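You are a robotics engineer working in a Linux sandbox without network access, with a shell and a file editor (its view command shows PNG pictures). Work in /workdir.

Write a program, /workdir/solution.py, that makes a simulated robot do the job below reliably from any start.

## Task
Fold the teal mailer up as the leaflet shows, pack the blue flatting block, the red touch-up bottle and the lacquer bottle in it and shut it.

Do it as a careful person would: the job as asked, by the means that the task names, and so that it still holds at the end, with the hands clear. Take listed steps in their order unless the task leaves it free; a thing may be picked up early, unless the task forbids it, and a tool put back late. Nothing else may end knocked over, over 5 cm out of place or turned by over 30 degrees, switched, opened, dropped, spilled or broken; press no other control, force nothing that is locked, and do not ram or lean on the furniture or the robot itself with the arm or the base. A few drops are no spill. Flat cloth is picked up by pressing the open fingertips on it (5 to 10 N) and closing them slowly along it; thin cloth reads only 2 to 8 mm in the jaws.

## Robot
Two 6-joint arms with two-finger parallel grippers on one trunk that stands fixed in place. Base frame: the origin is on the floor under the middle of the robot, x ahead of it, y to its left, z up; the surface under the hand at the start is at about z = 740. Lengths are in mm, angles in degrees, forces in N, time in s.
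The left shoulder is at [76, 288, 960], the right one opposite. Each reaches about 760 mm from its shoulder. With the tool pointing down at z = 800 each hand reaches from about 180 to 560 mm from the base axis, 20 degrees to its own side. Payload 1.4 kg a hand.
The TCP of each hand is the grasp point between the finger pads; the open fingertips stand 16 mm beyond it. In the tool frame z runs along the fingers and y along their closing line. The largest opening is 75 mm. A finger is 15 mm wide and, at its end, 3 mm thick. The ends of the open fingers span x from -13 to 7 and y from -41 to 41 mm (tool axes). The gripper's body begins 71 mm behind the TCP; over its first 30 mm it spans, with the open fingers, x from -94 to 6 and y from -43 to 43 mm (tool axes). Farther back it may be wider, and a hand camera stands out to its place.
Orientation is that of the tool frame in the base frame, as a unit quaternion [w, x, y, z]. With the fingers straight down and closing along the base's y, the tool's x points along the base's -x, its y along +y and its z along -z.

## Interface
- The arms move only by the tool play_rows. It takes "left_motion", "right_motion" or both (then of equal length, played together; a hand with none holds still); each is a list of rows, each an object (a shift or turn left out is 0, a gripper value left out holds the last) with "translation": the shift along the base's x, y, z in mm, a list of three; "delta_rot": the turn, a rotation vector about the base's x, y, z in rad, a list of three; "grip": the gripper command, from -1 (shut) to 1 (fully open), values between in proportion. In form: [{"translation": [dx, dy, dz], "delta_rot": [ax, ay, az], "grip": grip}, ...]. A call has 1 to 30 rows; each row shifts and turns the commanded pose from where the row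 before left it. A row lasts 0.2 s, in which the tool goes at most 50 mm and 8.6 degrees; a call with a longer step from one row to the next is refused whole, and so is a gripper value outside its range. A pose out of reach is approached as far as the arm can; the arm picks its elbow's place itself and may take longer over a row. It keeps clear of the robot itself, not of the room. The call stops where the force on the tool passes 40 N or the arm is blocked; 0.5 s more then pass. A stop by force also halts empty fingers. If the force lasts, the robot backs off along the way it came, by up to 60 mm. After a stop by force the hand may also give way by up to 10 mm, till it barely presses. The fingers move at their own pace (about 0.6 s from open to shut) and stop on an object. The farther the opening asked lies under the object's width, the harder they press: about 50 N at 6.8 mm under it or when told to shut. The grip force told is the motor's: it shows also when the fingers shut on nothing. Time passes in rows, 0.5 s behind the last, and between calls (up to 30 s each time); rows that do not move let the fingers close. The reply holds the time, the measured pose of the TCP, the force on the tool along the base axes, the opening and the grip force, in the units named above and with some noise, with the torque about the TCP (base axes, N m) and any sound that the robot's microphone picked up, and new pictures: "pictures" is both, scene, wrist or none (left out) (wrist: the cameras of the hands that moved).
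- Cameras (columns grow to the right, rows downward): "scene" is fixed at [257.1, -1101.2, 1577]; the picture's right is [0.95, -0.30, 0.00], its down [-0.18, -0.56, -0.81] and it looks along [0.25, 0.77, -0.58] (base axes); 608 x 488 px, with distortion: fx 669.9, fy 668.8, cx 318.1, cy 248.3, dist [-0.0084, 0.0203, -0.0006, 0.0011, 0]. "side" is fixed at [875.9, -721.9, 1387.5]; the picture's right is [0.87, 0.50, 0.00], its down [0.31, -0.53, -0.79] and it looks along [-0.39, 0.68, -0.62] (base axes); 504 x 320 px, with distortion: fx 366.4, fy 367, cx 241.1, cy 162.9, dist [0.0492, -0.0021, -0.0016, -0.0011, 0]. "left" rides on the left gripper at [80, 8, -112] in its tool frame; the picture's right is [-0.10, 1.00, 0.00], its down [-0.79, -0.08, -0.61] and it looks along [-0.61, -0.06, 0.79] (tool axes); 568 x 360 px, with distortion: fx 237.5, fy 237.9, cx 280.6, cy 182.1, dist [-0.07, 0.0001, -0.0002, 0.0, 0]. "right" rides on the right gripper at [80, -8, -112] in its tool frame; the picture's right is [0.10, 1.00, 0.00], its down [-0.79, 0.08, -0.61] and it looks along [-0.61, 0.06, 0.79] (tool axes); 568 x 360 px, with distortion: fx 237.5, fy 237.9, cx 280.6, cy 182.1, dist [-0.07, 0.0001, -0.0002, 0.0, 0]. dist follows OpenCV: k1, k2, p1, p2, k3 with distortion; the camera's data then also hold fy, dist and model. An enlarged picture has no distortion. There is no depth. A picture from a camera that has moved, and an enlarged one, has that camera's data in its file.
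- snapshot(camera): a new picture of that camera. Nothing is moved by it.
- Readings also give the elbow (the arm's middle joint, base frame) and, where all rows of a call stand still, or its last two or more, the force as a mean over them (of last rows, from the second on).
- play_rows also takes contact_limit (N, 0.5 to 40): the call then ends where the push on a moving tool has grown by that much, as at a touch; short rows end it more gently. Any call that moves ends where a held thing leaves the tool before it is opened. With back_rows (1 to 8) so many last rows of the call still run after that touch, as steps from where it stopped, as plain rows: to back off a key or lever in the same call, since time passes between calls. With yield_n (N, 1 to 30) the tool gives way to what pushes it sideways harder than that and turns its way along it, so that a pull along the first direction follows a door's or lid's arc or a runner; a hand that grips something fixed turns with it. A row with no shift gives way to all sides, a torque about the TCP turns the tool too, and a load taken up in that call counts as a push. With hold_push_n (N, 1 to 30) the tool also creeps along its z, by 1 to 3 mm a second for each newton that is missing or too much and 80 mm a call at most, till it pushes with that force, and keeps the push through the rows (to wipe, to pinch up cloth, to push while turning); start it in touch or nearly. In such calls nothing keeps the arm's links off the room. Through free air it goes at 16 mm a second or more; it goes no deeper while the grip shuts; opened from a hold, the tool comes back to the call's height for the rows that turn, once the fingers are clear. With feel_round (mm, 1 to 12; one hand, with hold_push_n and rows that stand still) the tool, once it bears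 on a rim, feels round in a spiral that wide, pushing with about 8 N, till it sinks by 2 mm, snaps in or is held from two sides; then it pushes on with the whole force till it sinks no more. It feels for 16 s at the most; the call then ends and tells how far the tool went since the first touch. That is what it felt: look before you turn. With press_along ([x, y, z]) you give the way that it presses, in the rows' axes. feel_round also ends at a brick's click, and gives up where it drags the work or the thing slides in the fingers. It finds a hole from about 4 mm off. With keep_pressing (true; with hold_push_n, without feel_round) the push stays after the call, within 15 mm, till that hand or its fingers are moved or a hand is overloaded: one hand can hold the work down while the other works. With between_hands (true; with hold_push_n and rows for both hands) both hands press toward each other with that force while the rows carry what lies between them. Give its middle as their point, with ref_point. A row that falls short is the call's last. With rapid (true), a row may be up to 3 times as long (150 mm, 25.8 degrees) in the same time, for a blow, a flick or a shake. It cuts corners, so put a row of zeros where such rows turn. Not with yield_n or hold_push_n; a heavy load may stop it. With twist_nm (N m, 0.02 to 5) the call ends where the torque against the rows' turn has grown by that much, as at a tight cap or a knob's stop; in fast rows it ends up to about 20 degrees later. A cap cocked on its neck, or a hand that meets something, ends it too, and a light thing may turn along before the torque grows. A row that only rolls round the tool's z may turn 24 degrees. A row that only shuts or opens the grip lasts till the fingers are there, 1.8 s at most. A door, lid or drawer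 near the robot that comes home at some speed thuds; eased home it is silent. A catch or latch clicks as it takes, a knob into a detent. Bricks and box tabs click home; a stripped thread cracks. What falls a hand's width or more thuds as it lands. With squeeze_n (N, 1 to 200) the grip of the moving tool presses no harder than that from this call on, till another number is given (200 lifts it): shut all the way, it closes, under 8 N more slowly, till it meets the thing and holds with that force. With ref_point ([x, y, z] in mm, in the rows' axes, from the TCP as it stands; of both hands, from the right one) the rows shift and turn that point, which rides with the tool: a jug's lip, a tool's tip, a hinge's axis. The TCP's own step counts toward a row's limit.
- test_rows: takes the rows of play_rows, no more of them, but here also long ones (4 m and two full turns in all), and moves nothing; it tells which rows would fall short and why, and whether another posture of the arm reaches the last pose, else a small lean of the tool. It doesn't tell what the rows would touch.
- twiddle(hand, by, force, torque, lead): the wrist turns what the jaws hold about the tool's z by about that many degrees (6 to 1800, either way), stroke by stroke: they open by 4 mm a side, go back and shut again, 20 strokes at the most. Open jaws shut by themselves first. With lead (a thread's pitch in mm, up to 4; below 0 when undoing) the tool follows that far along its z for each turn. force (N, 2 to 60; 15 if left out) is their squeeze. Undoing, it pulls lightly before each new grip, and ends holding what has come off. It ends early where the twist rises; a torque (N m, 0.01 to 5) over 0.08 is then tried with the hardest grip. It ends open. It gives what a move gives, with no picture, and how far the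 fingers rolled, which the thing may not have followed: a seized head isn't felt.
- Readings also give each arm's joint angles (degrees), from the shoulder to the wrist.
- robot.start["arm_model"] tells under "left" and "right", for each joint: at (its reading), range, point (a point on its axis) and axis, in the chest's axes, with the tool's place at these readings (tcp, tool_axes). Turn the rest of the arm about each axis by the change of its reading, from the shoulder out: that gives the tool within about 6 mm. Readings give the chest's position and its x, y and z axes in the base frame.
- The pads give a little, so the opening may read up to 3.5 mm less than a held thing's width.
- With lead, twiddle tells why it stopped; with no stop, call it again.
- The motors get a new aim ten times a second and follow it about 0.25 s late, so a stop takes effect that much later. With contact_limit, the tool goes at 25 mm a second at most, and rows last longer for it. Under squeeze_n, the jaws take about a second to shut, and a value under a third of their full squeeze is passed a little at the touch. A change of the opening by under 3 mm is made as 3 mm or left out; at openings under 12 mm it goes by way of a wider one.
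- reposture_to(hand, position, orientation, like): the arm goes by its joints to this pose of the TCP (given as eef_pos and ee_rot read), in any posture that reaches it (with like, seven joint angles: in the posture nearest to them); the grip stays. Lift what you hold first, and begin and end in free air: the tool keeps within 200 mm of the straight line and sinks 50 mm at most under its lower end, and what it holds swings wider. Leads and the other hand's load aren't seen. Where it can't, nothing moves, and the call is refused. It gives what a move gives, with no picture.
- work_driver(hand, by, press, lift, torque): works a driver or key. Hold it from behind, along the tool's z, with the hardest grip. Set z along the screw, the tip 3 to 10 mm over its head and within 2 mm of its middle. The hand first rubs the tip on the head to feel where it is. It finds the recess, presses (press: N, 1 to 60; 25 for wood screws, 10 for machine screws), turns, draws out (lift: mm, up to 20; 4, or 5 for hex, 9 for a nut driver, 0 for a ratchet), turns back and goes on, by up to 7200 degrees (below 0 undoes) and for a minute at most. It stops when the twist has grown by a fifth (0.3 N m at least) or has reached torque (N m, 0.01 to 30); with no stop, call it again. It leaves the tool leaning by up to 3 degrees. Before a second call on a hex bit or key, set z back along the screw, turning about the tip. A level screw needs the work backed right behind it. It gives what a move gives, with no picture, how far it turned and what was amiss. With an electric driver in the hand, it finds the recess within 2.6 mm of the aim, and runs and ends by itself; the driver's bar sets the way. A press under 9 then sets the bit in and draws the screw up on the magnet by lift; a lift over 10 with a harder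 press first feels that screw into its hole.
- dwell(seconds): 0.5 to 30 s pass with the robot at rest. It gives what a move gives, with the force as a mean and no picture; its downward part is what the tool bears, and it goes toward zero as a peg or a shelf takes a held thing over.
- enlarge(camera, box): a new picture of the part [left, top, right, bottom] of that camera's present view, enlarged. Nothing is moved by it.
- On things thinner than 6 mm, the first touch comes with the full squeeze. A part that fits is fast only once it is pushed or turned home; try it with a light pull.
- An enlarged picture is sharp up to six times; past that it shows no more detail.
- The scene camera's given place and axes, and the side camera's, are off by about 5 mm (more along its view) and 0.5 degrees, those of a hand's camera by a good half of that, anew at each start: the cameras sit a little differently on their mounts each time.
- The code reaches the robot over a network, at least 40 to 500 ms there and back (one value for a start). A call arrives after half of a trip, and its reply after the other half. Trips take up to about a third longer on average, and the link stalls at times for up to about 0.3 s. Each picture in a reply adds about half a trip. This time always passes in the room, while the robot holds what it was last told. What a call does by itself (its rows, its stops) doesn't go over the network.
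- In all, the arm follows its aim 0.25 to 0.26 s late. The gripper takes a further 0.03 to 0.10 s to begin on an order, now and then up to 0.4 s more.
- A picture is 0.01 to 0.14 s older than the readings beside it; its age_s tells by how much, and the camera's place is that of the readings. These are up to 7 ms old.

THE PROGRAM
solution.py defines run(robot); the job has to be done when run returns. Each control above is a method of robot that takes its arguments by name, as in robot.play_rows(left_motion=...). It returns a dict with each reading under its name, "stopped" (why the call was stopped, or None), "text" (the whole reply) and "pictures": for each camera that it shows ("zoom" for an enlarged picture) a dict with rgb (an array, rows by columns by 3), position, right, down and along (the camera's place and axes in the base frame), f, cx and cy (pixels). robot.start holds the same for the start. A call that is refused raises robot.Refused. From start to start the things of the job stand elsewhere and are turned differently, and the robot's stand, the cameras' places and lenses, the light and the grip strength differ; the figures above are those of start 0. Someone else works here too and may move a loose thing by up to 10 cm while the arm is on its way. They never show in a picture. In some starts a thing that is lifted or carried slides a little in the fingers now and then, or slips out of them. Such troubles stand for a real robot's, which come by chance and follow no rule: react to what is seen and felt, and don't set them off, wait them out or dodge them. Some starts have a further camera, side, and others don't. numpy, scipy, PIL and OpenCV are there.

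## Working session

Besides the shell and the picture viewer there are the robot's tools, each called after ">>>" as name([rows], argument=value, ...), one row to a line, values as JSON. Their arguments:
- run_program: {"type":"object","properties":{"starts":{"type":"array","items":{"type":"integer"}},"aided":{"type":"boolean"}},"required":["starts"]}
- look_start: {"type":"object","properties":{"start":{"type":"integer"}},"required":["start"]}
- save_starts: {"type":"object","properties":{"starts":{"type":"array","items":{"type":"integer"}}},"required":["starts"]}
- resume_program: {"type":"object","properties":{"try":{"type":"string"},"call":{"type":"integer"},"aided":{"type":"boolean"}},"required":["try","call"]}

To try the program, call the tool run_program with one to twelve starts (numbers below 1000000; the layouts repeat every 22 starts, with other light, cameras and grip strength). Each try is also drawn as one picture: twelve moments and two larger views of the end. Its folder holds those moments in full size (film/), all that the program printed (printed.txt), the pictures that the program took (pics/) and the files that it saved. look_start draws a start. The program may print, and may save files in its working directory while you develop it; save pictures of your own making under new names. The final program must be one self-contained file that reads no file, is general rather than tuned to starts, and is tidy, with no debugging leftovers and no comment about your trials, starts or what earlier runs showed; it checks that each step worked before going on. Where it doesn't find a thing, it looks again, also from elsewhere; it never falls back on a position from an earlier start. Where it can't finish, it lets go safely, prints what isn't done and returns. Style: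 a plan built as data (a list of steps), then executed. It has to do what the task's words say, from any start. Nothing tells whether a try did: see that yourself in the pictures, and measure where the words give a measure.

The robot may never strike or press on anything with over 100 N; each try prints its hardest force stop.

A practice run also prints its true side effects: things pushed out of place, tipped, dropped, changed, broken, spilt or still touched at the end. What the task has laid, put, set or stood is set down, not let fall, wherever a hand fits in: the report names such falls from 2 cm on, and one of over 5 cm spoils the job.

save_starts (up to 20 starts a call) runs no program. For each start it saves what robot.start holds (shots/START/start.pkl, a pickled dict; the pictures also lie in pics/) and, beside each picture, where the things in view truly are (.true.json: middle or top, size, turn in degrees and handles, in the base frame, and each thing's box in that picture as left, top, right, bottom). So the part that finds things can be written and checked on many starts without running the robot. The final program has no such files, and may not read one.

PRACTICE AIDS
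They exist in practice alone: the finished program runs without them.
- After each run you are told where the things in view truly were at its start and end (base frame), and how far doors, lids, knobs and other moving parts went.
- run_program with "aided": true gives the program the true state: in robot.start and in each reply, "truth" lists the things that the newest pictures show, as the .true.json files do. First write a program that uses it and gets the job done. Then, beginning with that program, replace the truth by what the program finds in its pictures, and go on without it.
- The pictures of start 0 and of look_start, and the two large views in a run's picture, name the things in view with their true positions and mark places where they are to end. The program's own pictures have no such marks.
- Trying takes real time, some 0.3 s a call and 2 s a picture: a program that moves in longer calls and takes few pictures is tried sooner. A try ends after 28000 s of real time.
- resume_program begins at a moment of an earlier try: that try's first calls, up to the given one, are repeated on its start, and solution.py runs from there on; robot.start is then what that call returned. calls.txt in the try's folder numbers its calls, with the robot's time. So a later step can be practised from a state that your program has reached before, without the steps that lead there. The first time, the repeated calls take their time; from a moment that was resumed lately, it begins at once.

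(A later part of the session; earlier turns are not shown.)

```bash
cd /workdir; cat src/i_lid.py
```

```text
def stand_by(rig, hand):
    """Watch the box from the side, out of the other hand's way."""
    rig.move(hand, watching(rig.arms[hand], rig.mailer.at(-50 * OUTWARD[hand], 25, 70), 410, 15, 0))


def fold_wing(rig, hand):
    """The push begins low down and far out on the wing, where its own crease gives before the lid's does."""
    m, s, arm, name = rig.mailer, -OUTWARD[hand], rig.arms[hand], f"{hand} wing"
    deepest = 158 if m[name] < 60 else 166

    def along(angle):
        return s * m.u * cos(angle) - m.v * sin(angle)

    def against(angle, off=4):
        R = tool(leaning(-s * m.u + m.v * (0.1 + angle / 400), 50), m.v, UP) @ turn(UP, -25 * s)
        radius, height = (np.interp(angle, (50, 100), ends) for ends in ((46, 41), (105, 117)))
        return tip_at(m.at(74.4 * s, 49, height) + radius * along(angle) - off * along(angle + 90), R)

    p, R = against(0, 26)
    rig.move(hand, (p + 80 * s * m.u + 30 * UP - 90 * m.v, R), (p + 60 * s * m.u, R), gap=0)
    rig.move(hand, (p, R), step=15)
    settle(rig, hand, p, offset=np.zeros(3), within=3)
    sweep(rig, hand, against, lambda angle: along(angle + 90), np.linspace(25, deepest, 6), 2, 16)
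    note(m.local(arm.tip()), m.local(against(deepest)[0] + against(deepest)[1] @ TIP)), peek(rig, hand, "scene")
    rig.wait(15)
    rig.move(hand, against(130), against(95), against(55), step=10, push=NO_PUSH)
    rig.shift(hand, 60 * s * m.u + 40 * UP - 30 * m.v)
    moved(rig, 3, **{name: (93, 10)}, lid=(0, 5))
    survey(rig, hand)


def forward(m, angle):
    """The direction that is tipped so far from upright toward the box's front."""
    return UP * cos(angle) - m.v * sin(angle)


def along_lid(m, lid, radius=94.6):
    return m.at(-8, 49, 66.5) + radius * forward(m, lid)


def fold_tuck(rig):
    """Pinch the tuck flap and tip it forward, bearing down on the lid so that the box stays put."""
    m, arm = rig.mailer, rig.arms["right"]

    def holding(angle, lid, radius=22):
        up = forward(m, angle)
        return tip_at(along_lid(m, lid) + radius * up, tool(-up * cos(23) - m.u * sin(23), np.cross(up, m.u), m.u))

    lid = m["lid"]
    stand_by(rig, "left")
    rig.move("right", holding(30, lid, 110), holding(8, lid, 75), gap=50)
    rig.move("right", holding(4, lid), step=12)
    settle(rig, "right", holding(4, lid)[0], offset=np.zeros(3), within=3)
    pinch(rig, "right", what="tuck flap")
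    rig.move("right", holding(8, lid + 4), step=2, push=-5 * UP)
    rig.move("right", *[holding(angle, lid + 3) for angle in range(24, 85, 12)], step=8, swing=5)
    note(m.local(arm.tip()), arm.force), peek(rig, "scene")
    rig.wait(20)
    rig.move("right", holding(65, lid + 2), holding(48, lid), step=8, swing=6, push=NO_PUSH)
    rig.grip("right", 30)
    rig.move("right", holding(48, lid, 100), step=15)
    moved(rig, 5, tuck=(45, 8), lid=(0, 5))
    survey(rig, "right")


def spanning(m, tips):
    """The right hand's pose that puts its fingertips at two points, coming in from the side."""
    closing = unit(tips[0] - tips[1])
    return tip_at(tips.mean(0) + 10 * m.u, tool(np.cross(m.u, closing) * cos(54) - m.u * sin(54), closing, m.u), CORNER)


BEHIND_BOX = [(-170, 0, 110, -0.1), (-150, 78, 60, -0.05), (-60, 78, 35, 0.05), (-10, 70, 28, 0.14)]


def behind_box(m, u, v, w, round_by):
    return tip_at(m.at(u, v, w), tool(leaning(m.u - round_by * m.v, 50), UP + 0.1 * m.v, -m.v), CORNER)


def back_up(rig):
    """Stand the left hand's fingertips behind the back wall, so that the box cannot slide away."""
    m = rig.mailer
    rig.move("left", *[behind_box(m, *place) for place in BEHIND_BOX], gap=0)
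    settle(rig, "left", m.at(-10, 62, 28), offset=CORNER)
    rig.shift("left", -12 * m.v, step=3)
    note(m.local(rig.arms["left"].tip(CORNER)))
    moved(rig, 3)
    rig.look("right", "scene")


def astride(m, lid, tuck, near=46.0, far=59.0, off=1.5):
    """Two fingertip places: so far out on the tuck flap's outer face, and so far up the lid's, or off it."""
    return np.array([along_lid(m, lid) + near * forward(m, lid + tuck) + 1.5 * forward(m, lid + tuck - 90),
                     along_lid(m, lid, far) - off * forward(m, lid + 90)])


BENDING = [((8, 60, 45, 104, 24), 1.1), ((11, 76, 45, 84, 18), 1.8), ((12, 92, 45, 68, 13), 2.3), ((16, 96, 44, 64), 2.5),
           ((25, 104, 44, 64), 2.8), ((33, 114, 44, 62), 3), ((39, 123, 44, 60), 3.2)]


def tuck_in(rig):
    """One finger bends the tuck flap down. Then both squeeze it right in, astride its crease, and bring the lid down."""
    if rig.mailer["lid"] > 70:
        return
    back_up(rig)
    rig.known.x[60:62] += (rig.mailer.v * INJECT[0])[:2]; rig.known.x[62] += INJECT[1]
    m, arm = rig.mailer, rig.arms["right"]
    lid, bent, extra = max(0, m["lid"]), m["tuck"], np.zeros(3)

    def span(tips, push=3.5):
        p, R = spanning(m, tips)
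        path = rig.line("right", [(p + extra, R)], 4, 3)
        gaps = np.linspace(arm.gap, np.linalg.norm(tips[0] - tips[1]), len(path) + 1)[1:]
        rig.play({"right": path + path[-1:] * 2}, {"right": np.r_[gaps, gaps[-1], gaps[-1]]}, {"right": -push * UP}, sliding=True)
        note("lag", (p + R @ TIP - arm.tip()) @ m.R, extra @ m.R, arm.gap, gaps[-1]), peek(rig, "scene")
        return limited(extra + 0.6 * (p + R @ TIP - arm.tip()), 18)

    first = astride(m, lid, bent, 44, 122, 28)
    p, R = spanning(m, first)
    rig.move("right", (p + 60 * UP + 90 * m.u - 50 * m.v, R), (p + 45 * UP + 20 * m.u, R), (p + 22 * UP, R), gap=62)
    settle(rig, "right", p + 16 * UP, offset=np.zeros(3))
    extra = (arm.aim[0] - arm.pose()[0]) * vec(1, 1, 0)
    span(first, 0)
    for (least, tuck, *places), push in BENDING:
        if tuck > bent:
            extra = span(astride(m, max(least, min(lid + 6, 46)), tuck, *places), push)
    rig.known.x[62] = TABLE
    for _ in range(2):
        moved(rig, 6, lid=(39 + 14 * _, 12), tuck=(123, 12))
        rig.look("right", "scene", tries=30)
        m = rig.mailer
        tips = [arm.tip(CORNER + vec(0, s * arm.gap / 2, 0)) for s in (-1, 1)]
        note("legs", [np.linalg.norm(((t - along_lid(m, m["lid"])) @ m.R)[1:]) for t in tips])
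        p, R = arm.pose()
        hinge = m.at(0, 49, 66.5)
        for angle in np.linspace(0, (53, 65)[_] - m["lid"], 3)[1:]:
            roll = turn(m.u, angle)
            goal = hinge + roll @ (p - hinge)
            rig.move("right", (goal + extra, roll @ R), step=4, swing=3, sliding=True)
            extra = limited(extra + 0.6 * (goal - arm.pose()[0]), 18)
            note("lag", (goal - arm.pose()[0]) @ m.R, extra @ m.R), peek(rig, "scene")
    span(astride(m, 68, 98, 40, 60), 3)
    for lid, height in ((76, 84), (85, 82)):
        span(np.array([m.at(-8, -70, height), astride(m, lid, 0)[1]]))
    rig.wait(12)
    rig.move("right", raised(arm.pose(), 10), raised(arm.pose(), 70), step=15, push=NO_PUSH)
    rig.move("left", *[behind_box(m, *place) for place in BEHIND_BOX[::-1]], step=15)
    moved(rig, 8, lid=(80, 8), tuck=(95, 6), left_wing=(90, 2), right_wing=(90, 2))
    survey(rig)


def press_lid(rig):
    """Press the lid right down near its front, and hold it there till its crease has set."""
    m = rig.mailer
    rest(rig, "left")
    press_on(rig, "right", m.on("lid", 0, 190, -CARD), tool(leaning(m.v, 8), m.v, m.u), 4, hover=40)
    rig.move("right", tip_at(m.at(0, -28, 66), rig.arms["right"].aim[1]), push=-10 * UP, step=3)
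    note(m.local(rig.arms["right"].tip()), rig.arms["right"].force), peek(rig, "scene")
    rig.wait(25)
    lift_off(rig, "right", 60)
    moved(rig, 4, lid=(90, 6), tuck=(90, 2))
    survey(rig)
```

```bash
cd /workdir; cat src/a_geo.py src/b_arm.py src/e_rig.py
```

```text
import re

import cv2
import numpy as np
from scipy.spatial.transform import Rotation

TABLE = 740.0
CARD = 3.0
UP = np.array([0.0, 0.0, 1.0])
TIP = np.array([0.0, 0.0, 16.0])
CORNER = np.array([5.0, 0.0, 16.0])
HANDS = ("left", "right")
OTHER = {"left": "right", "right": "left"}
OUTWARD = {"left": 1, "right": -1}


class Trouble(Exception):
    """A step did not come out as it should."""


# ---------------------------------------------------------------- geometry

def vec(*values):
    return np.array(values, float)


def unit(v):
    return np.asarray(v, float) / np.linalg.norm(v)


def limited(v, most):
    return v * most / max(most, np.linalg.norm(v))


def sin(degrees):
    return np.sin(np.radians(degrees))


def cos(degrees):
    return np.cos(np.radians(degrees))


def wrap(degrees):
    return (degrees + 180) % 360 - 180


def heading(degrees):
    return vec(cos(degrees), sin(degrees), 0)


def bearing(v):
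    return np.degrees(np.arctan2(v[1], v[0]))


def rot(rotvec):
    return cv2.Rodrigues(np.asarray(rotvec, float))[0]


def turn(axis, degrees):
    return rot(np.asarray(axis, float) * np.radians(degrees))


def rotvec(R):
    return Rotation.from_matrix(R).as_rotvec()


def inside(polygon, points):
    a, b = polygon, np.roll(polygon, -1, 0)
    x, y = points[:, :1], points[:, 1:2]
    cut = (b[:, 0] - a[:, 0]) * (y - a[:, 1]) / (b[:, 1] - a[:, 1] + 1e-12) + a[:, 0]
    return (((a[:, 1] > y) != (b[:, 1] > y)) & (x < cut)).sum(1) % 2 == 1


# ---------------------------------------------------------------- the mailer
# Its frame lies under the middle of the floor panel: u to the right, v toward the lid, w up.

def make_panels():
    """name: (parent, point on the crease, axis that folds it inward, outline on the flat blank)"""
    def arc(u, v, radius, first, last, n):
        return [(u + radius * cos(t), v + radius * sin(t)) for t in np.linspace(first, last, n)]

    def strip(u0, u1, half0, half1):
        return [(u0, -half0), (u1, -half1), (u1, half1), (u0, half0)]

    def band(half, v0, v1):
        return [(-half, v0), (half, v0), (half, v1), (-half, v1)]

    panels = {
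        "floor": (None, (0, 0), (1, 0), band(85.7, -49, 49)),
        "front": ("floor", (0, -49), (-1, 0),
                  [(-82.4, -49), (-82.4, -114)] + arc(0, -114, 11, 180, 0, 7) + [(82.4, -114), (82.4, -49)]),
        "back": ("floor", (0, 49), (1, 0), band(82.4, 49, 114)),
        "lid": ("back", (0, 114), (1, 0), band(74.4, 114, 208.6)),
        "tuck": ("lid", (0, 208.6), (1, 0),
                 [(-69.4, 208.6), (69.4, 208.6)] + arc(45.4, 243, 24, 0, 90, 5) + arc(-45.4, 243, 24, 90, 180, 5)),
    }
    ear = [(82.4, 52), (123, 52), (126.5, 55.5), (126.5, 97), (102, 111), (82.4, 112)]
    wing = [(74.4, 117), (84, 118), (94, 122), (104, 129), (116, 140), (129.5, 156), (129.5, 182), (74.4, 202)]
    for sign, side in ((-1, "left "), (1, "right ")):
        for name, parent, outline in (
                ("front ear", "front", [(u, -v) for u, v in ear[::-1]]),
                ("back ear", "back", ear),
                ("wing", "lid", wing),
                ("outer", "floor", strip(85.7, 150.8, 50, 50)),
                ("top", side + "outer", strip(150.8, 157.5, 46, 46)),
                ("inner", side + "top", strip(157.5, 219.5, 46, 43.5))):
            panels[side + name] = (parent, (sign * outline[0][0], 0), (0, -sign),
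                                   [(sign * u, v) for u, v in outline[::sign]])
    return {name: (parent, vec(*point, CARD / 2), vec(*axis, 0), np.array(outline, float))
            for name, (parent, point, axis, outline) in panels.items()}


def make_rim(spacing=4.0):
    """Points along all outlines: their panel, place, outward direction and whether they lie on a crease."""
    rows = []
    for index, name in enumerate(NAMES):
        outline = PANELS[name][3]
        for a, b in zip(outline, np.roll(outline, -1, 0)):
            n = max(1, round(np.linalg.norm(b - a) / spacing))
            out = unit([b[1] - a[1], a[0] - b[0]])
            points = a + np.outer((np.arange(n) + 0.5) / n, b - a)
            crease = np.any([inside(PANELS[m][3], points + 0.4 * out) for m in NAMES if m != name], 0)
            rows += [(index, *point, *out, flag) for point, flag in zip(points, crease)]
    rows = np.array(rows)
    return rows[:, 0].astype(int), rows[:, 1:3], rows[:, 3:5], rows[:, 5] > 0


def hangs_on(name, crease):
    return name is not None and (name == crease or hangs_on(PANELS[name][0], crease))


PANELS = make_panels()
NAMES = list(PANELS)
CREASES = NAMES[1:]
RIM_PANEL, RIM_POINT, RIM_OUT, RIM_CREASE = make_rim()
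HANGS_ON = np.array([[hangs_on(name, crease) for crease in CREASES] for name in NAMES])


class Mailer:
    """Its state: place (3), tilt about x and y, yaw, then the angle of every crease (mm, degrees)."""
    KEYS = ["x", "y", "z", "tilt x", "tilt y", "yaw"] + CREASES

    def __init__(self, state):
        self.state = np.array(state, float)
        self.p = self.state[:3]
        self.R = rot(np.radians([state[3], state[4], 0])) @ turn(UP, state[5])
        self.u, self.v = self.R[:, 0], self.R[:, 1]

    @classmethod
    def lying(cls, x, y, yaw):
        return cls([x, y, TABLE, 0, 0, yaw] + [0] * len(CREASES))

    def __getitem__(self, key):
        return self.state[self.KEYS.index(key)]

    def at(self, u, v, w=0.0):
        return self.p + self.R @ vec(u, v, w)

    def local(self, points):
        return (points - self.p) @ self.R

    def frames(self):
        frames = {"floor": (self.R, self.p)}
        for name, angle in zip(CREASES, self.state[6:]):
            parent, point, axis, _ = PANELS[name]
            R, p = frames[parent]
            fold = turn(axis, angle)
            frames[name] = (R @ fold, p + R @ (point - fold @ point))
        return frames

    def on(self, panel, u, v, w=CARD / 2):
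        """Where a point of the flat blank is now."""
        R, p = self.frames()[panel]
        return p + R @ vec(u, v, w)


# ---------------------------------------------------------------- the arms

class Arm:
    """One arm's kinematics, and the errors between its readings and where the hand truly is.

    error: joint offsets (6, degrees), sag under its weight (6, degrees), camera mount (3 mm, 3 degrees).
    """
    JOINTS = [0, 1, 3, 4, 5, 6]
    ERROR_SPREAD = vec(1.2, 1.8, 2.2, 3, 3, 3, 0, .3, .5, .7, .3, 0, 2.2, 2.2, 2.2, .3, .3, .3)
    PLAY_SPREAD = vec(.1, .1, .12, .25, .25, .25)
    STIFFNESS = vec(80, 80, 80, 10, 10, 10)

    def __init__(self, name, start):
        model, chest = start["arm_model"][name], np.array(start["chest position"], float)
        self.name = name
        self.q0 = np.array(model["at"], float)[self.JOINTS]
        self.limits = np.array(model["range"], float)[self.JOINTS]
        self.points = np.array(model["point"], float)[self.JOINTS] + chest
        self.axes = np.array([unit(model["axis"][j]) for j in self.JOINTS])
        self.tcp = np.array(model["tcp"], float) + chest
        self.R0 = Rotation.from_matrix(np.array(model["tool_axes"]).T).as_matrix()
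        self.base = vec(*self.points[0][:2], TABLE)
        self.error = np.zeros(18)
        self.read(start)
        self.resync()
        self.unsure = False

    def read(self, reply):
        self.q = np.array(reply[self.name + "_joint angles"], float)[self.JOINTS]
        self.read_p = np.array(reply[self.name + "_eef_pos"], float)
        self.read_R = Rotation.from_quat(np.roll(reply[self.name + "_ee_rot"], -1)).as_matrix()
        self.gap = reply[self.name + "_finger_gap"]
        self.force = np.array(reply[self.name + "_force"], float)

    def resync(self):
        """After a stop the robot's command is where the hand has got to."""
        self.command, self.aim, self.aim_q = (self.read_p, self.read_R), self.pose(), self.q
        self.push, self.unsure = np.zeros(3), True

    def forward(self, q):
        R, t, points, axes = np.eye(3), np.zeros(3), [], []
        for point, axis, angle in zip(self.points, self.axes, q - self.q0):
            points.append(R @ point + t)
            axes.append(R @ axis)
            joint = turn(axis, angle)
            R, t = R @ joint, t + R @ (point - joint @ point)
        return R @ self.tcp + t, R @ self.R0, np.array(points), np.array(axes)

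    def inverse(self, p, R, q=None):
        """Joint angles for a pose, and how far they keep from their limits (below zero: out of reach)."""
        q = vec(bearing(p - self.base), 40, 90, 35, 90, 0) if q is None else q
        for _ in range(30):
            p_now, R_now, points, axes = self.forward(q)
            miss = np.r_[p - p_now, 200 * rotvec(R @ R_now.T)]
            if np.linalg.norm(miss) < 0.2:
                q = wrap(q)
                return q, np.minimum(q - self.limits[:, 0], self.limits[:, 1] - q).min()
            J = np.vstack([np.cross(axes, p_now - points).T, 200 * axes.T])
            step = np.degrees(J.T @ np.linalg.solve(J @ J.T + 9 * np.eye(6), miss))
            q = q + step * min(1, 25 / np.abs(step).max())
        return np.clip(wrap(q), *self.limits.T), -90.0

    def offsets(self, q, error):
        p, _, points, axes = self.forward(q)
        return error[:6] + error[6:12] * (np.cross(p - points, -UP) * axes).sum(1) / 400

    def drift(self, q, error, play=0):
        """The rigid motion (R, t) from the hand as read at these joint angles to the true hand."""
        p0, R0 = self.forward(q)[:2]
        p1, R1 = self.forward(q + self.offsets(q, error) + play)[:2]
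        return R1 @ R0.T, p1 - R1 @ R0.T @ p0

    def pose(self):
        R, t = self.drift(self.q, self.error)
        return R @ self.read_p + t, R @ self.read_R

    def tip(self, offset=TIP):
        p, R = self.pose()
        return p + R @ offset

    def command_for(self, p, R, push=np.zeros(3)):
        """The pose to ask for so that the hand truly goes to (p, R) while its fingertips push with a force."""
        q, margin = self.inverse(p, R, self.aim_q)
        if margin > -20:
            self.aim_q = q - self.offsets(q, self.error)
        drift, t = self.drift(self.aim_q, self.error)
        p0, R0, points, axes = self.forward(self.aim_q)
        give = np.cross(axes, p0 + R0 @ TIP - points) @ push / 1000 / self.STIFFNESS
        p1, R1 = self.forward(self.aim_q + np.degrees(give))[:2]
        return drift.T @ (p - t) + p1 - p0, R1 @ R0.T @ drift.T @ R


def tool(along, closing, camera):
    """The hand's orientation: fingers along one direction, closing along another, its camera toward a third."""
    z = unit(along)
    x = unit(np.cross(closing, z))
    x = x if x @ camera > 0 else -x
    return np.column_stack([x, np.cross(z, x), z])


def leaning(toward, tilt):
    """A direction that leans from straight down toward a level one."""
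    return unit([toward[0], toward[1], 0]) * sin(tilt) - UP * cos(tilt)


def raised(pose, height):
    return pose[0] + height * UP, pose[1]


def tip_at(point, R, offset=TIP):
    """The pose that puts a point of the hand (the fingertips, unless told otherwise) at a place."""
    return point - R @ offset, R


# ---------------------------------------------------------------- moving and looking

class Rig:
    """The robot, moved in true poses."""

    def __init__(self, robot):
        self.robot = robot
        self.arms = {hand: Arm(hand, robot.start) for hand in HANDS}
        self.known = Estimate(self.arms)
        self.fixed = {name: View(name, picture) for name, picture in robot.start["pictures"].items() if name not in HANDS}
        self.things = make_things()
        self.edge = None
        self.holder = None
        self.locked = set()
        self.stopped = None
        self.clicks = 0

    @property
    def mailer(self):
        return self.known.mailer

    def take(self, reply):
        self.clicks += sum(line.count("click") for line in reply["text"].split("\n") if line.startswith("heard"))
        for arm in self.arms.values():
            if arm.name + "_eef_pos" in reply:
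                arm.read(reply)
        return reply

    def line(self, hand, poses, step=35.0, swing=7.0):
        """Poses a row apart, on straight lines from the hand's present aim through the given ones."""
        (p, R), path = self.arms[hand].aim, []
        for p_next, R_next in poses:
            change = rotvec(R_next @ R.T)
            n = int(np.ceil(max(np.linalg.norm(p_next - p) / step, np.degrees(np.linalg.norm(change)) / swing, 0.5)))
            path += [(p + (p_next - p) * t, rot(change * t) @ R) for t in np.arange(1, n + 1) / n]
            p, R = p_next, R_next
        return path

    def rows(self, hand, marks):
        """The robot's rows for marks of (pose, gap, push)."""
        arm, rows = self.arms[hand], []
        for pose, gap, push in marks:
            (p, R), (p_next, R_next) = arm.command, arm.command_for(*pose, push)
            shift, change = limited(p_next - p, 48), limited(rotvec(R_next @ R.T), 0.147)
            rows.append({"translation": shift.tolist(), "delta_rot": change.tolist()})
            if gap is not None:
                rows[-1]["grip"] = float(np.clip(gap / 37.5 - 1, -1, 1))
            arm.command, arm.aim, arm.push = (p + shift, rot(change) @ R), pose, push
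        return rows

    def play(self, paths, gaps=None, pushes=None, sliding=False, **options):
        """Run paths {hand: poses}, together. False if it was cut short.

        gaps {hand: opening, or one for each pose}; pushes {hand: force to build up on the way and then keep}.
        sliding: card is meant to slide between the fingers, so that its leaving them does not end the move.
        """
        n, done, marks = max(len(path) for path in paths.values()), 0, {}
        for hand, path in paths.items():
            before, gap, push = self.arms[hand].push, (gaps or {}).get(hand), (pushes or {}).get(hand)
            ramped = np.linspace(before, before if push is None else push, n + 1)[1:]
            marks[hand] = [(path[k], gap[k] if np.ndim(gap) else gap, ramped[i])
                           for i, k in enumerate(np.arange(n) * len(path) // n)]
        while done < n:
            rows = {hand + "_motion": self.rows(hand, marks[hand][done:done + 30]) for hand in marks}
            reply = self.take(self.robot.play_rows(**rows, **options))
            self.stopped = reply["stopped"] or ("out of reach" if "out of reach" in reply["text"] else None)
            if not self.stopped:
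                done += 30
            elif sliding and "left the tool" in self.stopped:
                row = re.search(r"stopped in row (\d+)", reply["text"])
                done, n = done + (int(row[1]) if row else 30), n + 1
                for hand, arm in self.arms.items():
                    marks.setdefault(hand, [(arm.aim, None, arm.push)] * (n - 1)).append(marks[hand][-1])
                    arm.command, arm.unsure = (arm.read_p, arm.read_R), True
            else:
                for hand in HANDS if reply["stopped"] else paths:
                    self.arms[hand].resync()
                return False
        return True

    def move(self, hand, *poses, gap=None, push=None, step=35.0, swing=7.0, **options):
        return self.play({hand: self.line(hand, poses, step, swing)}, {hand: gap}, {hand: push}, **options)

    def bear(self, hand, push, rows=5):
        return self.play({hand: [self.arms[hand].aim] * rows}, pushes={hand: push})

    def recover(self, hand):
        """After a stop the robot's command isn't known exactly: set it anew, in free air."""
        arm = self.arms[hand]
        if arm.unsure or np.linalg.norm(arm.read_p - arm.command[0]) > 16:
            p, R = arm.command_for(*arm.aim)
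            self.take(self.robot.reposture_to(hand=hand, position=p.tolist(), like=np.insert(arm.q, 2, 0).tolist(),
                                              orientation=np.roll(Rotation.from_matrix(R).as_quat(), 1).tolist()))
            arm.command, arm.unsure = (p, R), False

    def shift(self, hand, by, **options):
        p, R = self.arms[hand].aim
        return self.move(hand, (p + by, R), **options)

    def grip(self, hand, gap, **options):
        return self.play({hand: [self.arms[hand].aim] * 2}, {hand: gap}, **options)

    def wait(self, seconds):
        self.take(self.robot.dwell(seconds=seconds))

    def picture(self, name, around=None, half=300.0):
        if name in HANDS:
            arm = self.arms[name]
            for _ in range(4):
                before = arm.read_p
                reply = self.take(self.robot.snapshot(camera=name))
                if np.linalg.norm(arm.read_p - before) < 0.6:
                    break
                note("  unsteady", np.linalg.norm(arm.read_p - before))
            return self.known.place(View(name, reply["pictures"][name], arm))
        if around is None:
            return self.known.place(View(name, self.take(self.robot.snapshot(camera=name))["pictures"][name]))
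        camera = self.known.place(self.fixed[name])
        size = camera.size / 2 * min(1, 2 * half * camera.f[0] / np.linalg.norm(around - camera.p) / camera.size[0])
        middle = np.clip(camera.project(around), size, camera.size - size)
        box = [int(round(value)) for value in np.r_[middle - size, middle + size]]
        return self.known.place(View(name, self.take(self.robot.enlarge(camera=name, box=box))["pictures"]["zoom"]))

    def look(self, *cameras, tries=0):
        """Fit the mailer to new pictures. The arms' errors may change with it, and their aims are kept true."""
        before = {hand: arm.drift(arm.aim_q, arm.error) for hand, arm in self.arms.items()}
        views = [self.picture(name, self.mailer.at(0, 30, 40)) for name in cameras]
        self.shares = self.known.fit_any(views, tries)
        for hand, arm in self.arms.items():
            (R0, t0), (R1, t1), (p, R) = before[hand], arm.drift(arm.aim_q, arm.error), arm.aim
            arm.aim = (R1 @ R0.T @ (p - t0) + t1, R1 @ R0.T @ R)
        if max(self.shares) < 0.2 and len(cameras) > 1:
            raise Trouble("the mailer is not where it should be")
        return views
```

```bash
cd /workdir; cat src/f_steps.py src/k_plan.py src/z_dev.py
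```

```text
# ---------------------------------------------------------------- steps
AHEAD = vec(1, 0, 0)
TOWARD_ROBOT = -AHEAD
NO_PUSH = np.zeros(3)
OVERHANG = 36


def rest_pose(hand):
    return vec(290, 330 * OUTWARD[hand], 960), tool(-UP, vec(0, 1, 0), TOWARD_ROBOT)


def reaching(arm, point, tilt, roll=0):
    """Fingers leaning away from the arm's base, the camera on the near side unless rolled."""
    out = unit([*(point - arm.base)[:2], 0])
    return tool(leaning(out, tilt), np.cross(UP, out), -out - UP) @ turn(UP, roll * OUTWARD[arm.name])


def steepest(arm, point, roll=0):
    """Fingertips at a point, leaning no more than the reach asks for."""
    for tilt in range(0, 61, 4):
        pose = tip_at(point, reaching(arm, point, tilt, roll))
        if arm.inverse(*pose)[1] > 12:
            return pose
    raise Trouble(f"the {arm.name} hand cannot reach {point.round()}")


def watching(arm, target, distance, tilt, roll, clear=0):
    """A pose from which the hand's camera looks at a target, tipped up by some degrees to keep the fingers clear of it."""
    R = reaching(arm, target, tilt + clear, roll)
    return target - R @ (vec(80, 0, -112) + distance * vec(-sin(38 - clear), 0, cos(38 - clear))), R


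def rest(rig, *hands):
    hands = hands or HANDS
    paths = {}
    for hand in hands:
        p, R = rig.arms[hand].aim
        paths[hand] = rig.line(hand, [(vec(p[0], p[1], max(p[2], 880)), R), rest_pose(hand)])
    rig.play(paths)
    for hand in hands:
        rig.recover(hand)


def find_blank(rig):
    """Look from the resting place, and from others if the blank is not seen well enough from there."""
    rest(rig)
    for x, y in [(None, None)] + LOOKOUTS:
        views = [rig.picture(hand) if x is None else look_out(rig, hand, x, max(y, 200)) for hand in HANDS]
        m, share = match_blank(views + [rig.picture("scene")])
        note("blank", m.state[[0, 1, 5]], share, truth_of("teal mailer"))
        if share > 0.65:
            rig.known.suppose({"x": (m["x"], 15), "y": (m["y"], 15), "z": (TABLE, 0), "yaw": (m["yaw"], 3)})
            rig.look("scene", tries=40)
            return
    raise Trouble("the blank is nowhere to be seen")


def calibrate(rig):
    """Look at the flat blank from several sides, which tells how the arms' readings are off."""
    first = rig.edge is None
    rig.known.doubt_cameras()
    moved(rig, 10)
    rest(rig)
    rig.look("scene")
    for hand in HANDS:
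        arm, count, shares = rig.arms[hand], 0, []
        rest(rig, OTHER[hand])
        for tilt, roll in ((0, 0), (20, 0), (15, 70), (35, 60), (15, -60)):
            for distance in (260, 320, 380, 440):
                p, R = watching(arm, rig.mailer.at(0, 40), distance, tilt, roll)
                if p[2] > TABLE + 85 and arm.inverse(p, R)[1] > 8:
                    rig.move(hand, (p, R), gap=75)
                    if first and count < 3:
                        rig.known.fit_fingertips(rig.picture(hand))
                    rig.look(hand, tries=80 if first and count < 3 else 0)
                    shares.append(rig.shares[0])
                    count += 1
                    break
        note(hand, shares, rig.mailer.state[[0, 1, 5]], truth_of("teal mailer"))
    rest(rig)
    rig.look("scene")
    note("scene", rig.shares, rig.known.x[36:42], rig.known.x[:6], rig.known.x[18:24])
    rig.known.trust_cameras()


def edge_profile(view, xs):
    """For each x, along how much of that line the picture shows the bench beginning."""
    pixels = view.project(bench_grid(np.r_[xs[0] - vec(3, 2, 1), xs, xs[-1] + vec(1, 2, 3)], np.arange(-380, 500, 4)))
    colour = np.log(view.sample(view.image, pixels) + 15)
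    usable = view.shows(pixels) & (view.sample(cv2.dilate(view.teal, np.ones((5, 5))), pixels) < 0.04)
    usable = usable[:, 6:] & usable[:, :-6] & (view.sample(view.colours["bench"], pixels)[:, 6:] > 0.5)
    change = cv2.blur(colour[:, 6:] - colour[:, :-6], (1, 7))
    change = np.linalg.norm(change, axis=2) + 2 * np.abs(change[..., 0] - change[..., 2])
    return np.convolve((change / (change + 0.3) * ramp(change, 0.08, 0.2) * usable).mean(0), np.ones(5) / 5, "same")


def find_bench_edge(rig):
    """The bench's front edge is the line that three cameras agree on. A look from right above it tells it exactly."""
    xs = np.arange(170, min(400, rig.mailer.at(0, BALANCE.imag)[0]))
    profiles = [edge_profile(rig.picture(name), xs) for name in ("scene", *HANDS)]
    agreed = sum(np.sqrt(np.convolve(profile, np.hanning(19), "same")) for profile in profiles)
    rough = xs[agreed.argmax()]
    rig.move("left", (vec(rough + 30, 90, 900), tool(-UP, AHEAD, vec(0, 1, 0))))
    near = rough + np.arange(-14, 15)
    close = edge_profile(rig.picture("left"), near)
    rig.edge = float(near[close.argmax()])
    note("edge", rig.edge, close.max(), rough, agreed.max(), agreed[np.abs(xs - rough) > 20].max(), [(xs[p.argmax()], p.max()) for p in profiles])
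    rest(rig, "left")


def fingertip_at(arm, point):
    """Shut fingertips at a point, leaning no more than the reach asks for."""
    tilt = np.clip((np.linalg.norm((point - arm.base)[:2]) - 450) / 4, 0, 48)
    return tip_at(point, reaching(arm, point, tilt), CORNER)


def settle(rig, hand, goal, axes=(1, 1, 1), offset=TIP, within=2.0, tries=3, step=8):
    """The soft arm stops short: ask for more till a point of the hand is at its goal."""
    for _ in range(tries):
        miss = (goal - rig.arms[hand].tip(offset)) * axes
        if np.linalg.norm(miss) < within:
            break
        rig.shift(hand, miss * min(1, 20 / np.linalg.norm(miss)), step=step)


def sweep(rig, hand, against, facing, angles, force, most=25.0):
    """Push a panel round its crease, asking for more wherever the fingertips lag behind the arc."""
    arm, extra = rig.arms[hand], np.zeros(3)
    for angle in angles:
        p, R = against(angle)
        for _ in range(3):
            rig.move(hand, (p + extra, R), step=6, push=force * facing(angle))
            lag = p + R @ TIP - arm.tip()
            extra = np.clip(limited(extra + 0.7 * lag, most), vec(-most, -most, -6), most)
            if np.linalg.norm(lag) < (3 if angle == angles[-1] else 7):
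                break


def press_on(rig, hand, point, R, force=12, gap=0, hover=60):
    rig.move(hand, tip_at(point + hover * UP, R), gap=gap)
    rig.recover(hand)
    rig.move(hand, tip_at(point + 10 * UP, R), step=20)
    rig.move(hand, tip_at(point, R), step=4)
    rig.bear(hand, -force * UP, 6)


def lift_off(rig, hand, height=80):
    p, R = rig.arms[hand].pose()
    rig.move(hand, (p + 3 * UP, R), (p + 8 * UP, R), push=NO_PUSH)
    rig.shift(hand, (height - 8) * UP)


BALANCE = 55j
HULL = np.array([s * u + 1j * v for s in (-1, 1) for u, v in ((82, -114), (126, -100), (220, -44), (220, 44), (129, 182), (60, 262))])
PUSHES = [(s * u + 1j * v, s * du + 1j * dv) for s in (-1, 1) for u, v, du, dv in (
    (45, -114, 0, 1), (126.5, -80, -1, 0), (190, -45, 0, 1), (219.5, 22, -1, 0), (219.5, -22, -1, 0), (190, 45, 0, -1),
    (129.5, 168, -1, 0), (105, 191, -0.34, -0.94), (69.4, 232, -1, 0), (25, 267, 0, -1))]


def spin(degrees):
    return np.exp(1j * np.radians(degrees))


def off_the_blank(u, v):
    """How far points lie outside the flat blank."""
    return np.minimum.reduce([np.maximum(np.abs(u) - half, np.abs(v - middle) - depth)
                              for half, middle, depth in ((220, 0, 50), (130, 44, 158), (70, 238, 29))])


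def pushed(rig, middle, yaw, steps=26):
    """What pushing on an edge would do to the flat blank, 10 mm a step. Places on the bench are complex numbers here.

    For each push and step: where the fingertip is, the blank's middle and yaw, and the hand that can do it.
    """
    lever = np.repeat([point - BALANCE for point, _ in PUSHES], 3)
    normal = np.repeat([way for _, way in PUSHES], 3)
    way = 10 * normal * np.tile(spin(vec(-20, 0, 20)), len(PUSHES))
    rate = np.degrees((np.conj(lever) * way).imag / (135 ** 2 + np.abs(lever) ** 2))
    yaws = yaw + rate[:, None] * np.arange(steps + 1)
    contact = middle + spin(yaw) * lever[:, None] + np.cumsum(spin(yaws) * way[:, None], 1) - spin(yaw) * way[:, None]
    finger = contact - 6 * spin(yaws) * normal[:, None]
    finger[:, 0] -= 18 * spin(yaw) * normal
    middles = contact - spin(yaws) * lever[:, None]
    far = np.array([np.maximum.accumulate(np.abs(finger - complex(*rig.arms[hand].base[:2])), 1) for hand in HANDS])
    hull = middles[..., None] + spin(yaws)[..., None] * (HULL - BALANCE)
    outside = np.maximum.reduce([170 - hull.real, hull.real - rig.edge - 460, np.abs(hull.imag) - 300]).max(2).clip(0)
    worse = np.maximum.accumulate((outside - outside[:, :1]).clip(0), 1)
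    possible = (far.min(0) < 620) & (np.minimum.accumulate(finger.real, 1) > rig.edge + 18)
    for thing in rig.things:
        place = complex(*thing.p[:2])
        local = (place - middles) / spin(yaws) + BALANCE
        pushed_along = (20 + thing.size[0] / 2 - off_the_blank(local.real, local.imag)).clip(0)
        worse += np.maximum.accumulate((pushed_along - pushed_along[:, :1]).clip(0), 1)
        possible &= np.minimum.accumulate(np.abs(finger - place), 1) > 60
    effort = np.where(possible, 2 * worse + 0.4 * np.arange(steps + 1) + 0.1 * (far.min(0) - 500).clip(0), np.inf)
    return finger, middles, yaws, far.argmin(0), effort


def turn_blank(rig):
    """Push the flat blank round till its front faces the robot, a little way in from the edge of the bench."""
    goal = rig.edge + 114 + 55 + 35

    def miss(middle, yaw):
        return 2.5 * np.abs(wrap(yaw + 90)) + np.abs(middle - goal)

    for _ in range(12):
        m = rig.mailer
        middle = complex(*m.at(0, BALANCE.imag)[:2])
        if abs(wrap(m["yaw"] + 90)) < 14 and -25 < (middle - goal).real < 70 and abs(middle.imag) < 50:
            return
        finger, middles, yaws, hands, effort = pushed(rig, middle, m["yaw"])
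        now = miss(middles, yaws) + effort
        choices = []
        for push in np.argsort(now[:, 2:].min(1))[:30]:
            for n in {2 + now[push, 2:].argmin(), 8, 16}:
                after = pushed(rig, middles[push, n], yaws[push, n])
                then = (miss(*after[1:3]) + after[4]).min() + effort[push, n]
                choices.append((then + 0.4 * now[push, n], push, n))
        _, push, n = min(choices)
        hand = HANDS[hands[push, n]]
        arm, path = rig.arms[hand], [vec(z.real, z.imag, TABLE) for z in finger[push, :n + 1]]
        origin = middles[push, n] - spin(yaws[push, n]) * BALANCE
        note("stroke", hand, m.local(path[0]), path[0], path[-1], vec(origin.real, origin.imag, wrap(yaws[push, n])))
        rest(rig, OTHER[hand])
        touch_down(rig, {hand: path[0]})
        rig.move(hand, *[fingertip_at(arm, point - 4 * UP) for point in path[1:]], step=15)
        lift_off(rig, hand, 150)
        for key, value, spread in (("x", origin.real, 8 + n), ("y", origin.imag, 8 + n), ("yaw", yaws[push, n], 3 + n / 2)):
            rig.known.expect(key, value, spread)
        rig.look("left", "right", "scene", tries=60)
    raise Trouble("the blank would not turn to face the robot")


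def touch_down(rig, points):
    for height, step in ((60, 35), (10, 20), (-4, 4)):
        rig.play({hand: rig.line(hand, [fingertip_at(rig.arms[hand], point + height * UP)], step)
                  for hand, point in points.items()}, dict.fromkeys(points, 0))


def overhang_front(rig):
    """Both hands push on the side walls' far edges till the front wall stands out over the edge of the bench."""
    for _ in range(3):
        m = rig.mailer
        overhang = rig.edge - m.at(-45, -114)[0]
        note("overhang", overhang, m.state[[0, 1, 5]])
        if abs(overhang - OVERHANG) < 9 and abs(wrap(m["yaw"] + 90)) < 4:
            return
        starts = {hand: m.at(-185 * OUTWARD[hand], 45 + 24) for hand in HANDS}
        ends = {hand: vec(rig.edge - OVERHANG + 4 + 114 + 45, m["y"] + 185 * OUTWARD[hand], TABLE) for hand in HANDS}
        touch_down(rig, starts)
        level = max(min(point[0] for point in starts.values()), ends["left"][0])
        for x in (level, ends["left"][0]):
            rig.play({h: rig.line(h, [fingertip_at(rig.arms[h], vec(x + 2, ends[h][1], TABLE - 4))], 8) for h in HANDS})
        for hand in HANDS:
            settle(rig, hand, ends[hand], (1, 0, 0), vec(8, 0, 16), within=1.5)
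        rig.play({h: rig.line(h, [(rig.arms[h].pose()[0] + by, rig.arms[h].aim[1]) for by in (vec(8, 0, 6), vec(-60, 0, 140))]) for h in HANDS})
        for key, value, spread in (("x", rig.edge - OVERHANG + 114, 6), ("y", m["y"], 15), ("yaw", -90, 3)):
            rig.known.expect(key, value, spread)
        rig.look("left", "right", "scene", tries=30)
    raise Trouble("the blank would not slide to the edge of the bench")


def lower_tip(R, gap):
    """The inner corner of the lower fingertip, in the tool's axes."""
    return vec(0, -np.sign(R[2, 1]) * gap / 2, 16)




# ---------------------------------------------------------------- the plan

def make_plan():
    """Stages as (what it achieves, steps). A stage whose steps run into trouble is begun again."""
    plan = [
        ("find the blank and the things to pack", [(find_blank,), (calibrate,), (find_bench_edge,), (find_things,)]),
        ("turn the blank to face the robot", [(clear_bench,), (turn_blank,), (calibrate,), (find_bench_edge,), (clear_bench,)]),
        ("crease the front and back walls", [(turn_blank,), (overhang_front,), (lift_blank,), (take_front,), (fold_back,),
                                             (check, "back", 22, 100), (check, "front", 22, 100)]),
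        ("fold the front and back walls up", [(fold_front,), (press_back,), (check, "back", 72, 100), (check, "front", 60, 100)])]
    plan += [(f"fold the {hand} {wall} ear in",
              [(hold_front, OTHER[hand]), (fold_ear, hand, wall), (check, f"{hand} {wall} ear", 65, 125)])
             for hand in HANDS for wall in ("front", "back")]
    for hand in HANDS[::-1]:
        plan += [(f"fold the {hand} side wall up and lock it",
                  [(hold_front, OTHER[hand]), (fold_ear, hand, "front"), (fold_ear, hand, "back"), (right_back, hand),
                   (raise_side, hand), (lock_side, hand)]),
                 (f"press the {hand} side wall home", [(let_go,), (seat_side, hand)])]
    plan += [(f"pack the {thing.name}", [(pack, thing.colour)]) for thing in make_things()]
    plan += [(f"fold the {hand} wing in", [(hold_front, OTHER[hand]), (fold_wing, hand), (check, f"{hand} wing", 87, 112)])
             for hand in HANDS]
    plan += [("fold the tuck flap in", [(let_go,), (fold_tuck,), (check, "tuck", 30, 70)]),
             ("shut the lid", [(tuck_in,), (check, "lid", 70, 115), (press_lid,), (check, "lid", 85, 115)])]
    return plan


def back_off(rig):
    """Let go of whatever is held and draw both hands clear."""
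    for hand, arm in rig.arms.items():
        rig.bear(hand, NO_PUSH, 3)
        rig.grip(hand, min(75, arm.gap + 30), squeeze_n=200)
        if hand == rig.holder:
            rig.shift(hand, 75 * UP, step=15)
        elif arm.tip()[2] < TABLE + 200:
            draw_back(rig, hand, 70)
            rig.shift(hand, vec(0, 80 * OUTWARD[hand], 30))
        rest(rig, hand)
    rig.holder = None


def achieve(rig, goal, steps, attempts=3):
    for attempt in range(attempts):
        try:
            if attempt and rig.edge:
                moved(rig, 12, front=(None, 7), back=(None, 7))
                survey(rig, tries=60)
            for step, *arguments in steps:
                step(rig, *arguments)
            return True
        except (Trouble, rig.robot.Refused) as trouble:
            print(f"Could not {goal}: {trouble}")
            back_off(rig)
    return False


def run(robot):
    rig, plan = Rig(robot), make_plan()
    for index, (goal, steps) in enumerate(plan):
        if not achieve(rig, goal, steps):
            print("Not done: " + "; ".join(goal for goal, _ in plan[index:]))
            return
    rest(rig)
    print("The mailer is folded, packed and shut.")
# ---------------------------------------------------------------- DEV ONLY
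import os, pickle, traceback
np.set_printoptions(precision=1, suppress=True, linewidth=220, legacy='1.25')
_log = open('log.txt', 'w'); TRUTH = {}
def _fmt(x):
    if isinstance(x, (float, np.floating)): return '%.2f' % x if abs(x) < 2 else '%.1f' % x
    if isinstance(x, (list, tuple)): return '[' + ' '.join(_fmt(y) for y in x) + ']'
    if isinstance(x, dict): return '{' + ' '.join(f'{k}:{_fmt(v)}' for k, v in x.items()) + '}'
    return ' '.join(str(x).split())
def note(*a): print(*[_fmt(x) for x in a], file=_log, flush=True)
def _short(n):
    n = n[12:].replace(' wall top', ' top').replace(' wall', '').replace('lid wing', 'wing').replace(' flap', ''); return n
class Spy:
    def __init__(s, robot, n=0): s.r = robot; s.n = n; s.start = robot.start; s.Refused = robot.Refused; s.fresh = {}; s.note(robot.start)
    def note(s, r):
        for l in r.get('text', '').split('\n'):
            if l and not l.startswith(('time', 'left_', 'right_', 'chest', 'left joints allow', 'right joints allow', 'taken', 'mean')) and 'times; it has' not in l and 'stops so far' not in l: note('  #', s.n, l[:260])
        for t in r.get('truth') or []:
            if isinstance(t, dict) and ('bottle' in t['name'] or 'block' in t['name']) and t['name'] in TRUTH and np.linalg.norm(np.subtract(t['centre'], TRUTH[t['name']]['centre'])) > 4: note('  ! moved', s.n, t['name'][:7], TRUTH[t['name']]['centre'], t['centre'], t['tilt'])
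            if isinstance(t, dict): TRUTH[t['name']] = s.fresh[t['name']] = t
    def __getattr__(s, name):
        def call(**k):
            s.n += 1
            try: r = getattr(s.r, name)(**k)
            except s.Refused as e: note('  # REFUSED', s.n, str(e)[:260]); raise
            s.note(r); s.last = r; return r
        return call
def truth_of(n):
    t = TRUTH.get(n); return 'T%s y%s t%s' % ([round(x) for x in t['centre']], t['yaw'], t['tilt']) if t else ''
def keep(rig, v):
    _save(rig, v, False); pickle.dump(dict(image=v.image.astype(np.uint8), p=v.p, R=v.R, f=v.f, c=v.centre, dist=v.dist, truth=dict(rig.robot.fresh)), open('i%03d.pkl' % rig.robot.n, 'wb'))
def _abbr(n): return ''.join(w[0] for w in n.split()).upper() if ' ' in n else n
def truth_line(rig):
    f = rig.robot.fresh; m = f.get('teal mailer')
    return ('%s y%s t%s ' % (m['centre'], m['yaw'], m['tilt']) if m else '') + ' '.join('%s=%.*f' % (_abbr(_short(n)), FINE, t['now']) for n, t in sorted(f.items()) if 'now' in t and abs(t['now']) > 1.5 and (not ONLY or _abbr(_short(n)) in ONLY))
def _save(rig, v, overlay):
    k = 1.0 if v.size[0] > 560 else 1.2
    im = cv2.resize(v.image[..., ::-1].clip(0, 255).astype(np.uint8), None, fx=k, fy=k)
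    if overlay:
        e = expected_edges(rig.mailer.frames(), v); d, ok = find_edges(v, e, 3)
        for p, o in zip(e['pixel'], ok): cv2.circle(im, (round(k * p[0]), round(k * p[1])), 1, (0, 255, 255) if o else (0, 0, 255), -1)
    cv2.imwrite('v%03d_%s.jpg' % (rig.robot.n, v.name), im)
def _keep(rig, views, before=None):
    arms = rig.arms
    pickle.dump(dict(views=views, x=before or (rig.known.x, rig.known.cov), truth=dict(rig.robot.fresh), arms=arms), open('k%03d.pkl' % rig.robot.n, 'wb'))
def peek(rig, *cams, half=230.):
    rig.robot.fresh = {}
    for c in cams: _save(rig, rig.picture(c, rig.mailer.at(0, 20, 50), half), False)
    note('   peek', rig.robot.n, truth_line(rig))
_look = Rig.look
_vinit = View.__init__
def _dev_vinit(s, name, picture, arm=None): _vinit(s, name, picture, arm); s.raw = picture if arm or picture['f'] > 700 else None
View.__init__ = _dev_vinit
def _dev_look(rig, *cams, **k):
    before = (rig.known.x.copy(), rig.known.cov.copy())
    rig.robot.fresh = {}; views = _look(rig, *cams, **k); m = rig.mailer
    if getattr(rig, 'loud', 0) and abs(m['back']) > 20: pickle.dump(dict(pics=[v.raw for v in views], q=[getattr(v, 'q', None) for v in views], tool=[getattr(v, 'tool_R', None) for v in views], names=cams, x=before, truth=dict(rig.robot.fresh), k=k), open('k%03d.pkl' % rig.robot.n, 'wb'))
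    if getattr(rig, 'loud', 0) and not rig.known.cov[0, 0]:
        for v in views: _save(rig, v, True)
        note('   look', rig.robot.n, rig.shares, m.state[:6], ' '.join('%s=%.0f' % (_abbr(n), m[n]) for n in CREASES if abs(m[n]) > 1.5), '| true', truth_line(rig))
    return views
Rig.look = _dev_look
_trace = open('trace.txt', 'w'); _take = Rig.take
def _dev_take(rig, reply):
    r = _take(rig, reply); m = rig.mailer
    print(rig.robot.n, traceback.extract_stack()[-4].name, ' | '.join('%s tip%s aim%s g%.0f F%s' % (h[0], _fmt(m.local(a.tip()).round().astype(int)), _fmt(m.local(a.aim[0] + a.aim[1] @ TIP).round().astype(int)), a.gap, _fmt((a.force @ m.R).round().astype(int))) for h, a in rig.arms.items()), file=_trace, flush=True)
    return r
Rig.take = _dev_take
def _dump(rig, name):
    r, rig.robot = rig.robot, None
    import copyreg, io
    class P(pickle.Pickler):
        def reducer_override(s, o):
            if type(o) in (Rig, Arm, Estimate, View, Mailer, Thing): return (object.__new__, (object,)) if 0 else (dict, (), None, None, iter([('__cls__', type(o).__name__)] + list(vars(o).items())))
            return NotImplemented
    P(open(name, 'wb')).dump((rig, r.n, TRUTH)); rig.robot = r
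def _revive(o, seen):
    if id(o) in seen: return seen[id(o)]
    if isinstance(o, dict):
        if '__cls__' in o:
            x = seen[id(o)] = object.__new__(globals()[o['__cls__']]); vars(x).update({k: _revive(v, seen) for k, v in o.items() if k != '__cls__'}); return x
        x = seen[id(o)] = {}; x.update({k: _revive(v, seen) for k, v in o.items()}); return x
    if isinstance(o, list): return [_revive(v, seen) for v in o]
    return o
def run(robot):
    first = 0
    if RESUME:
        first = RESUME[1]; d, n, t = pickle.load(open('../%s/ck%d.pkl' % (RESUME[0] if '_' in RESUME[0] else RESUME[0] + '_' + os.getcwd().split('_')[-1], first), 'rb')); rig = _revive(d, {}); TRUTH.update(t); rig.robot = Spy(robot, n); vars(rig).setdefault('locked', set()); [vars(a).setdefault('push', np.zeros(3)) for a in rig.arms.values()]
    else: rig = Rig(Spy(robot))
    plan = make_plan(); rig.loud = 1
    def logged(step):
        def call(rig, *a):
            if step is not check: note('--', step.__name__, a, rig.robot.n)
            try: step(rig, *a)
            except Exception as e: note('FAILED', rig.robot.n, [f.name for f in traceback.extract_tb(e.__traceback__)][1:], repr(e), '' if isinstance(e, Trouble) else traceback.format_exc()[-400:]); raise
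        return call
    try:
        for i, (goal, steps) in list(enumerate(plan))[first:LAST]:
            note('== step', i, goal, 'call', rig.robot.n); _dump(rig, 'ck%d.pkl' % i)
            if not achieve(rig, goal, [(logged(f), *a) for f, *a in steps], ATTEMPTS): return
        if LAST is None: rest(rig)
        note('== end', i + 1, 'call', rig.robot.n); _dump(rig, 'ck%d.pkl' % (i + 1))
    except Exception as e: note('CRASH', traceback.format_exc()[-500:])
```

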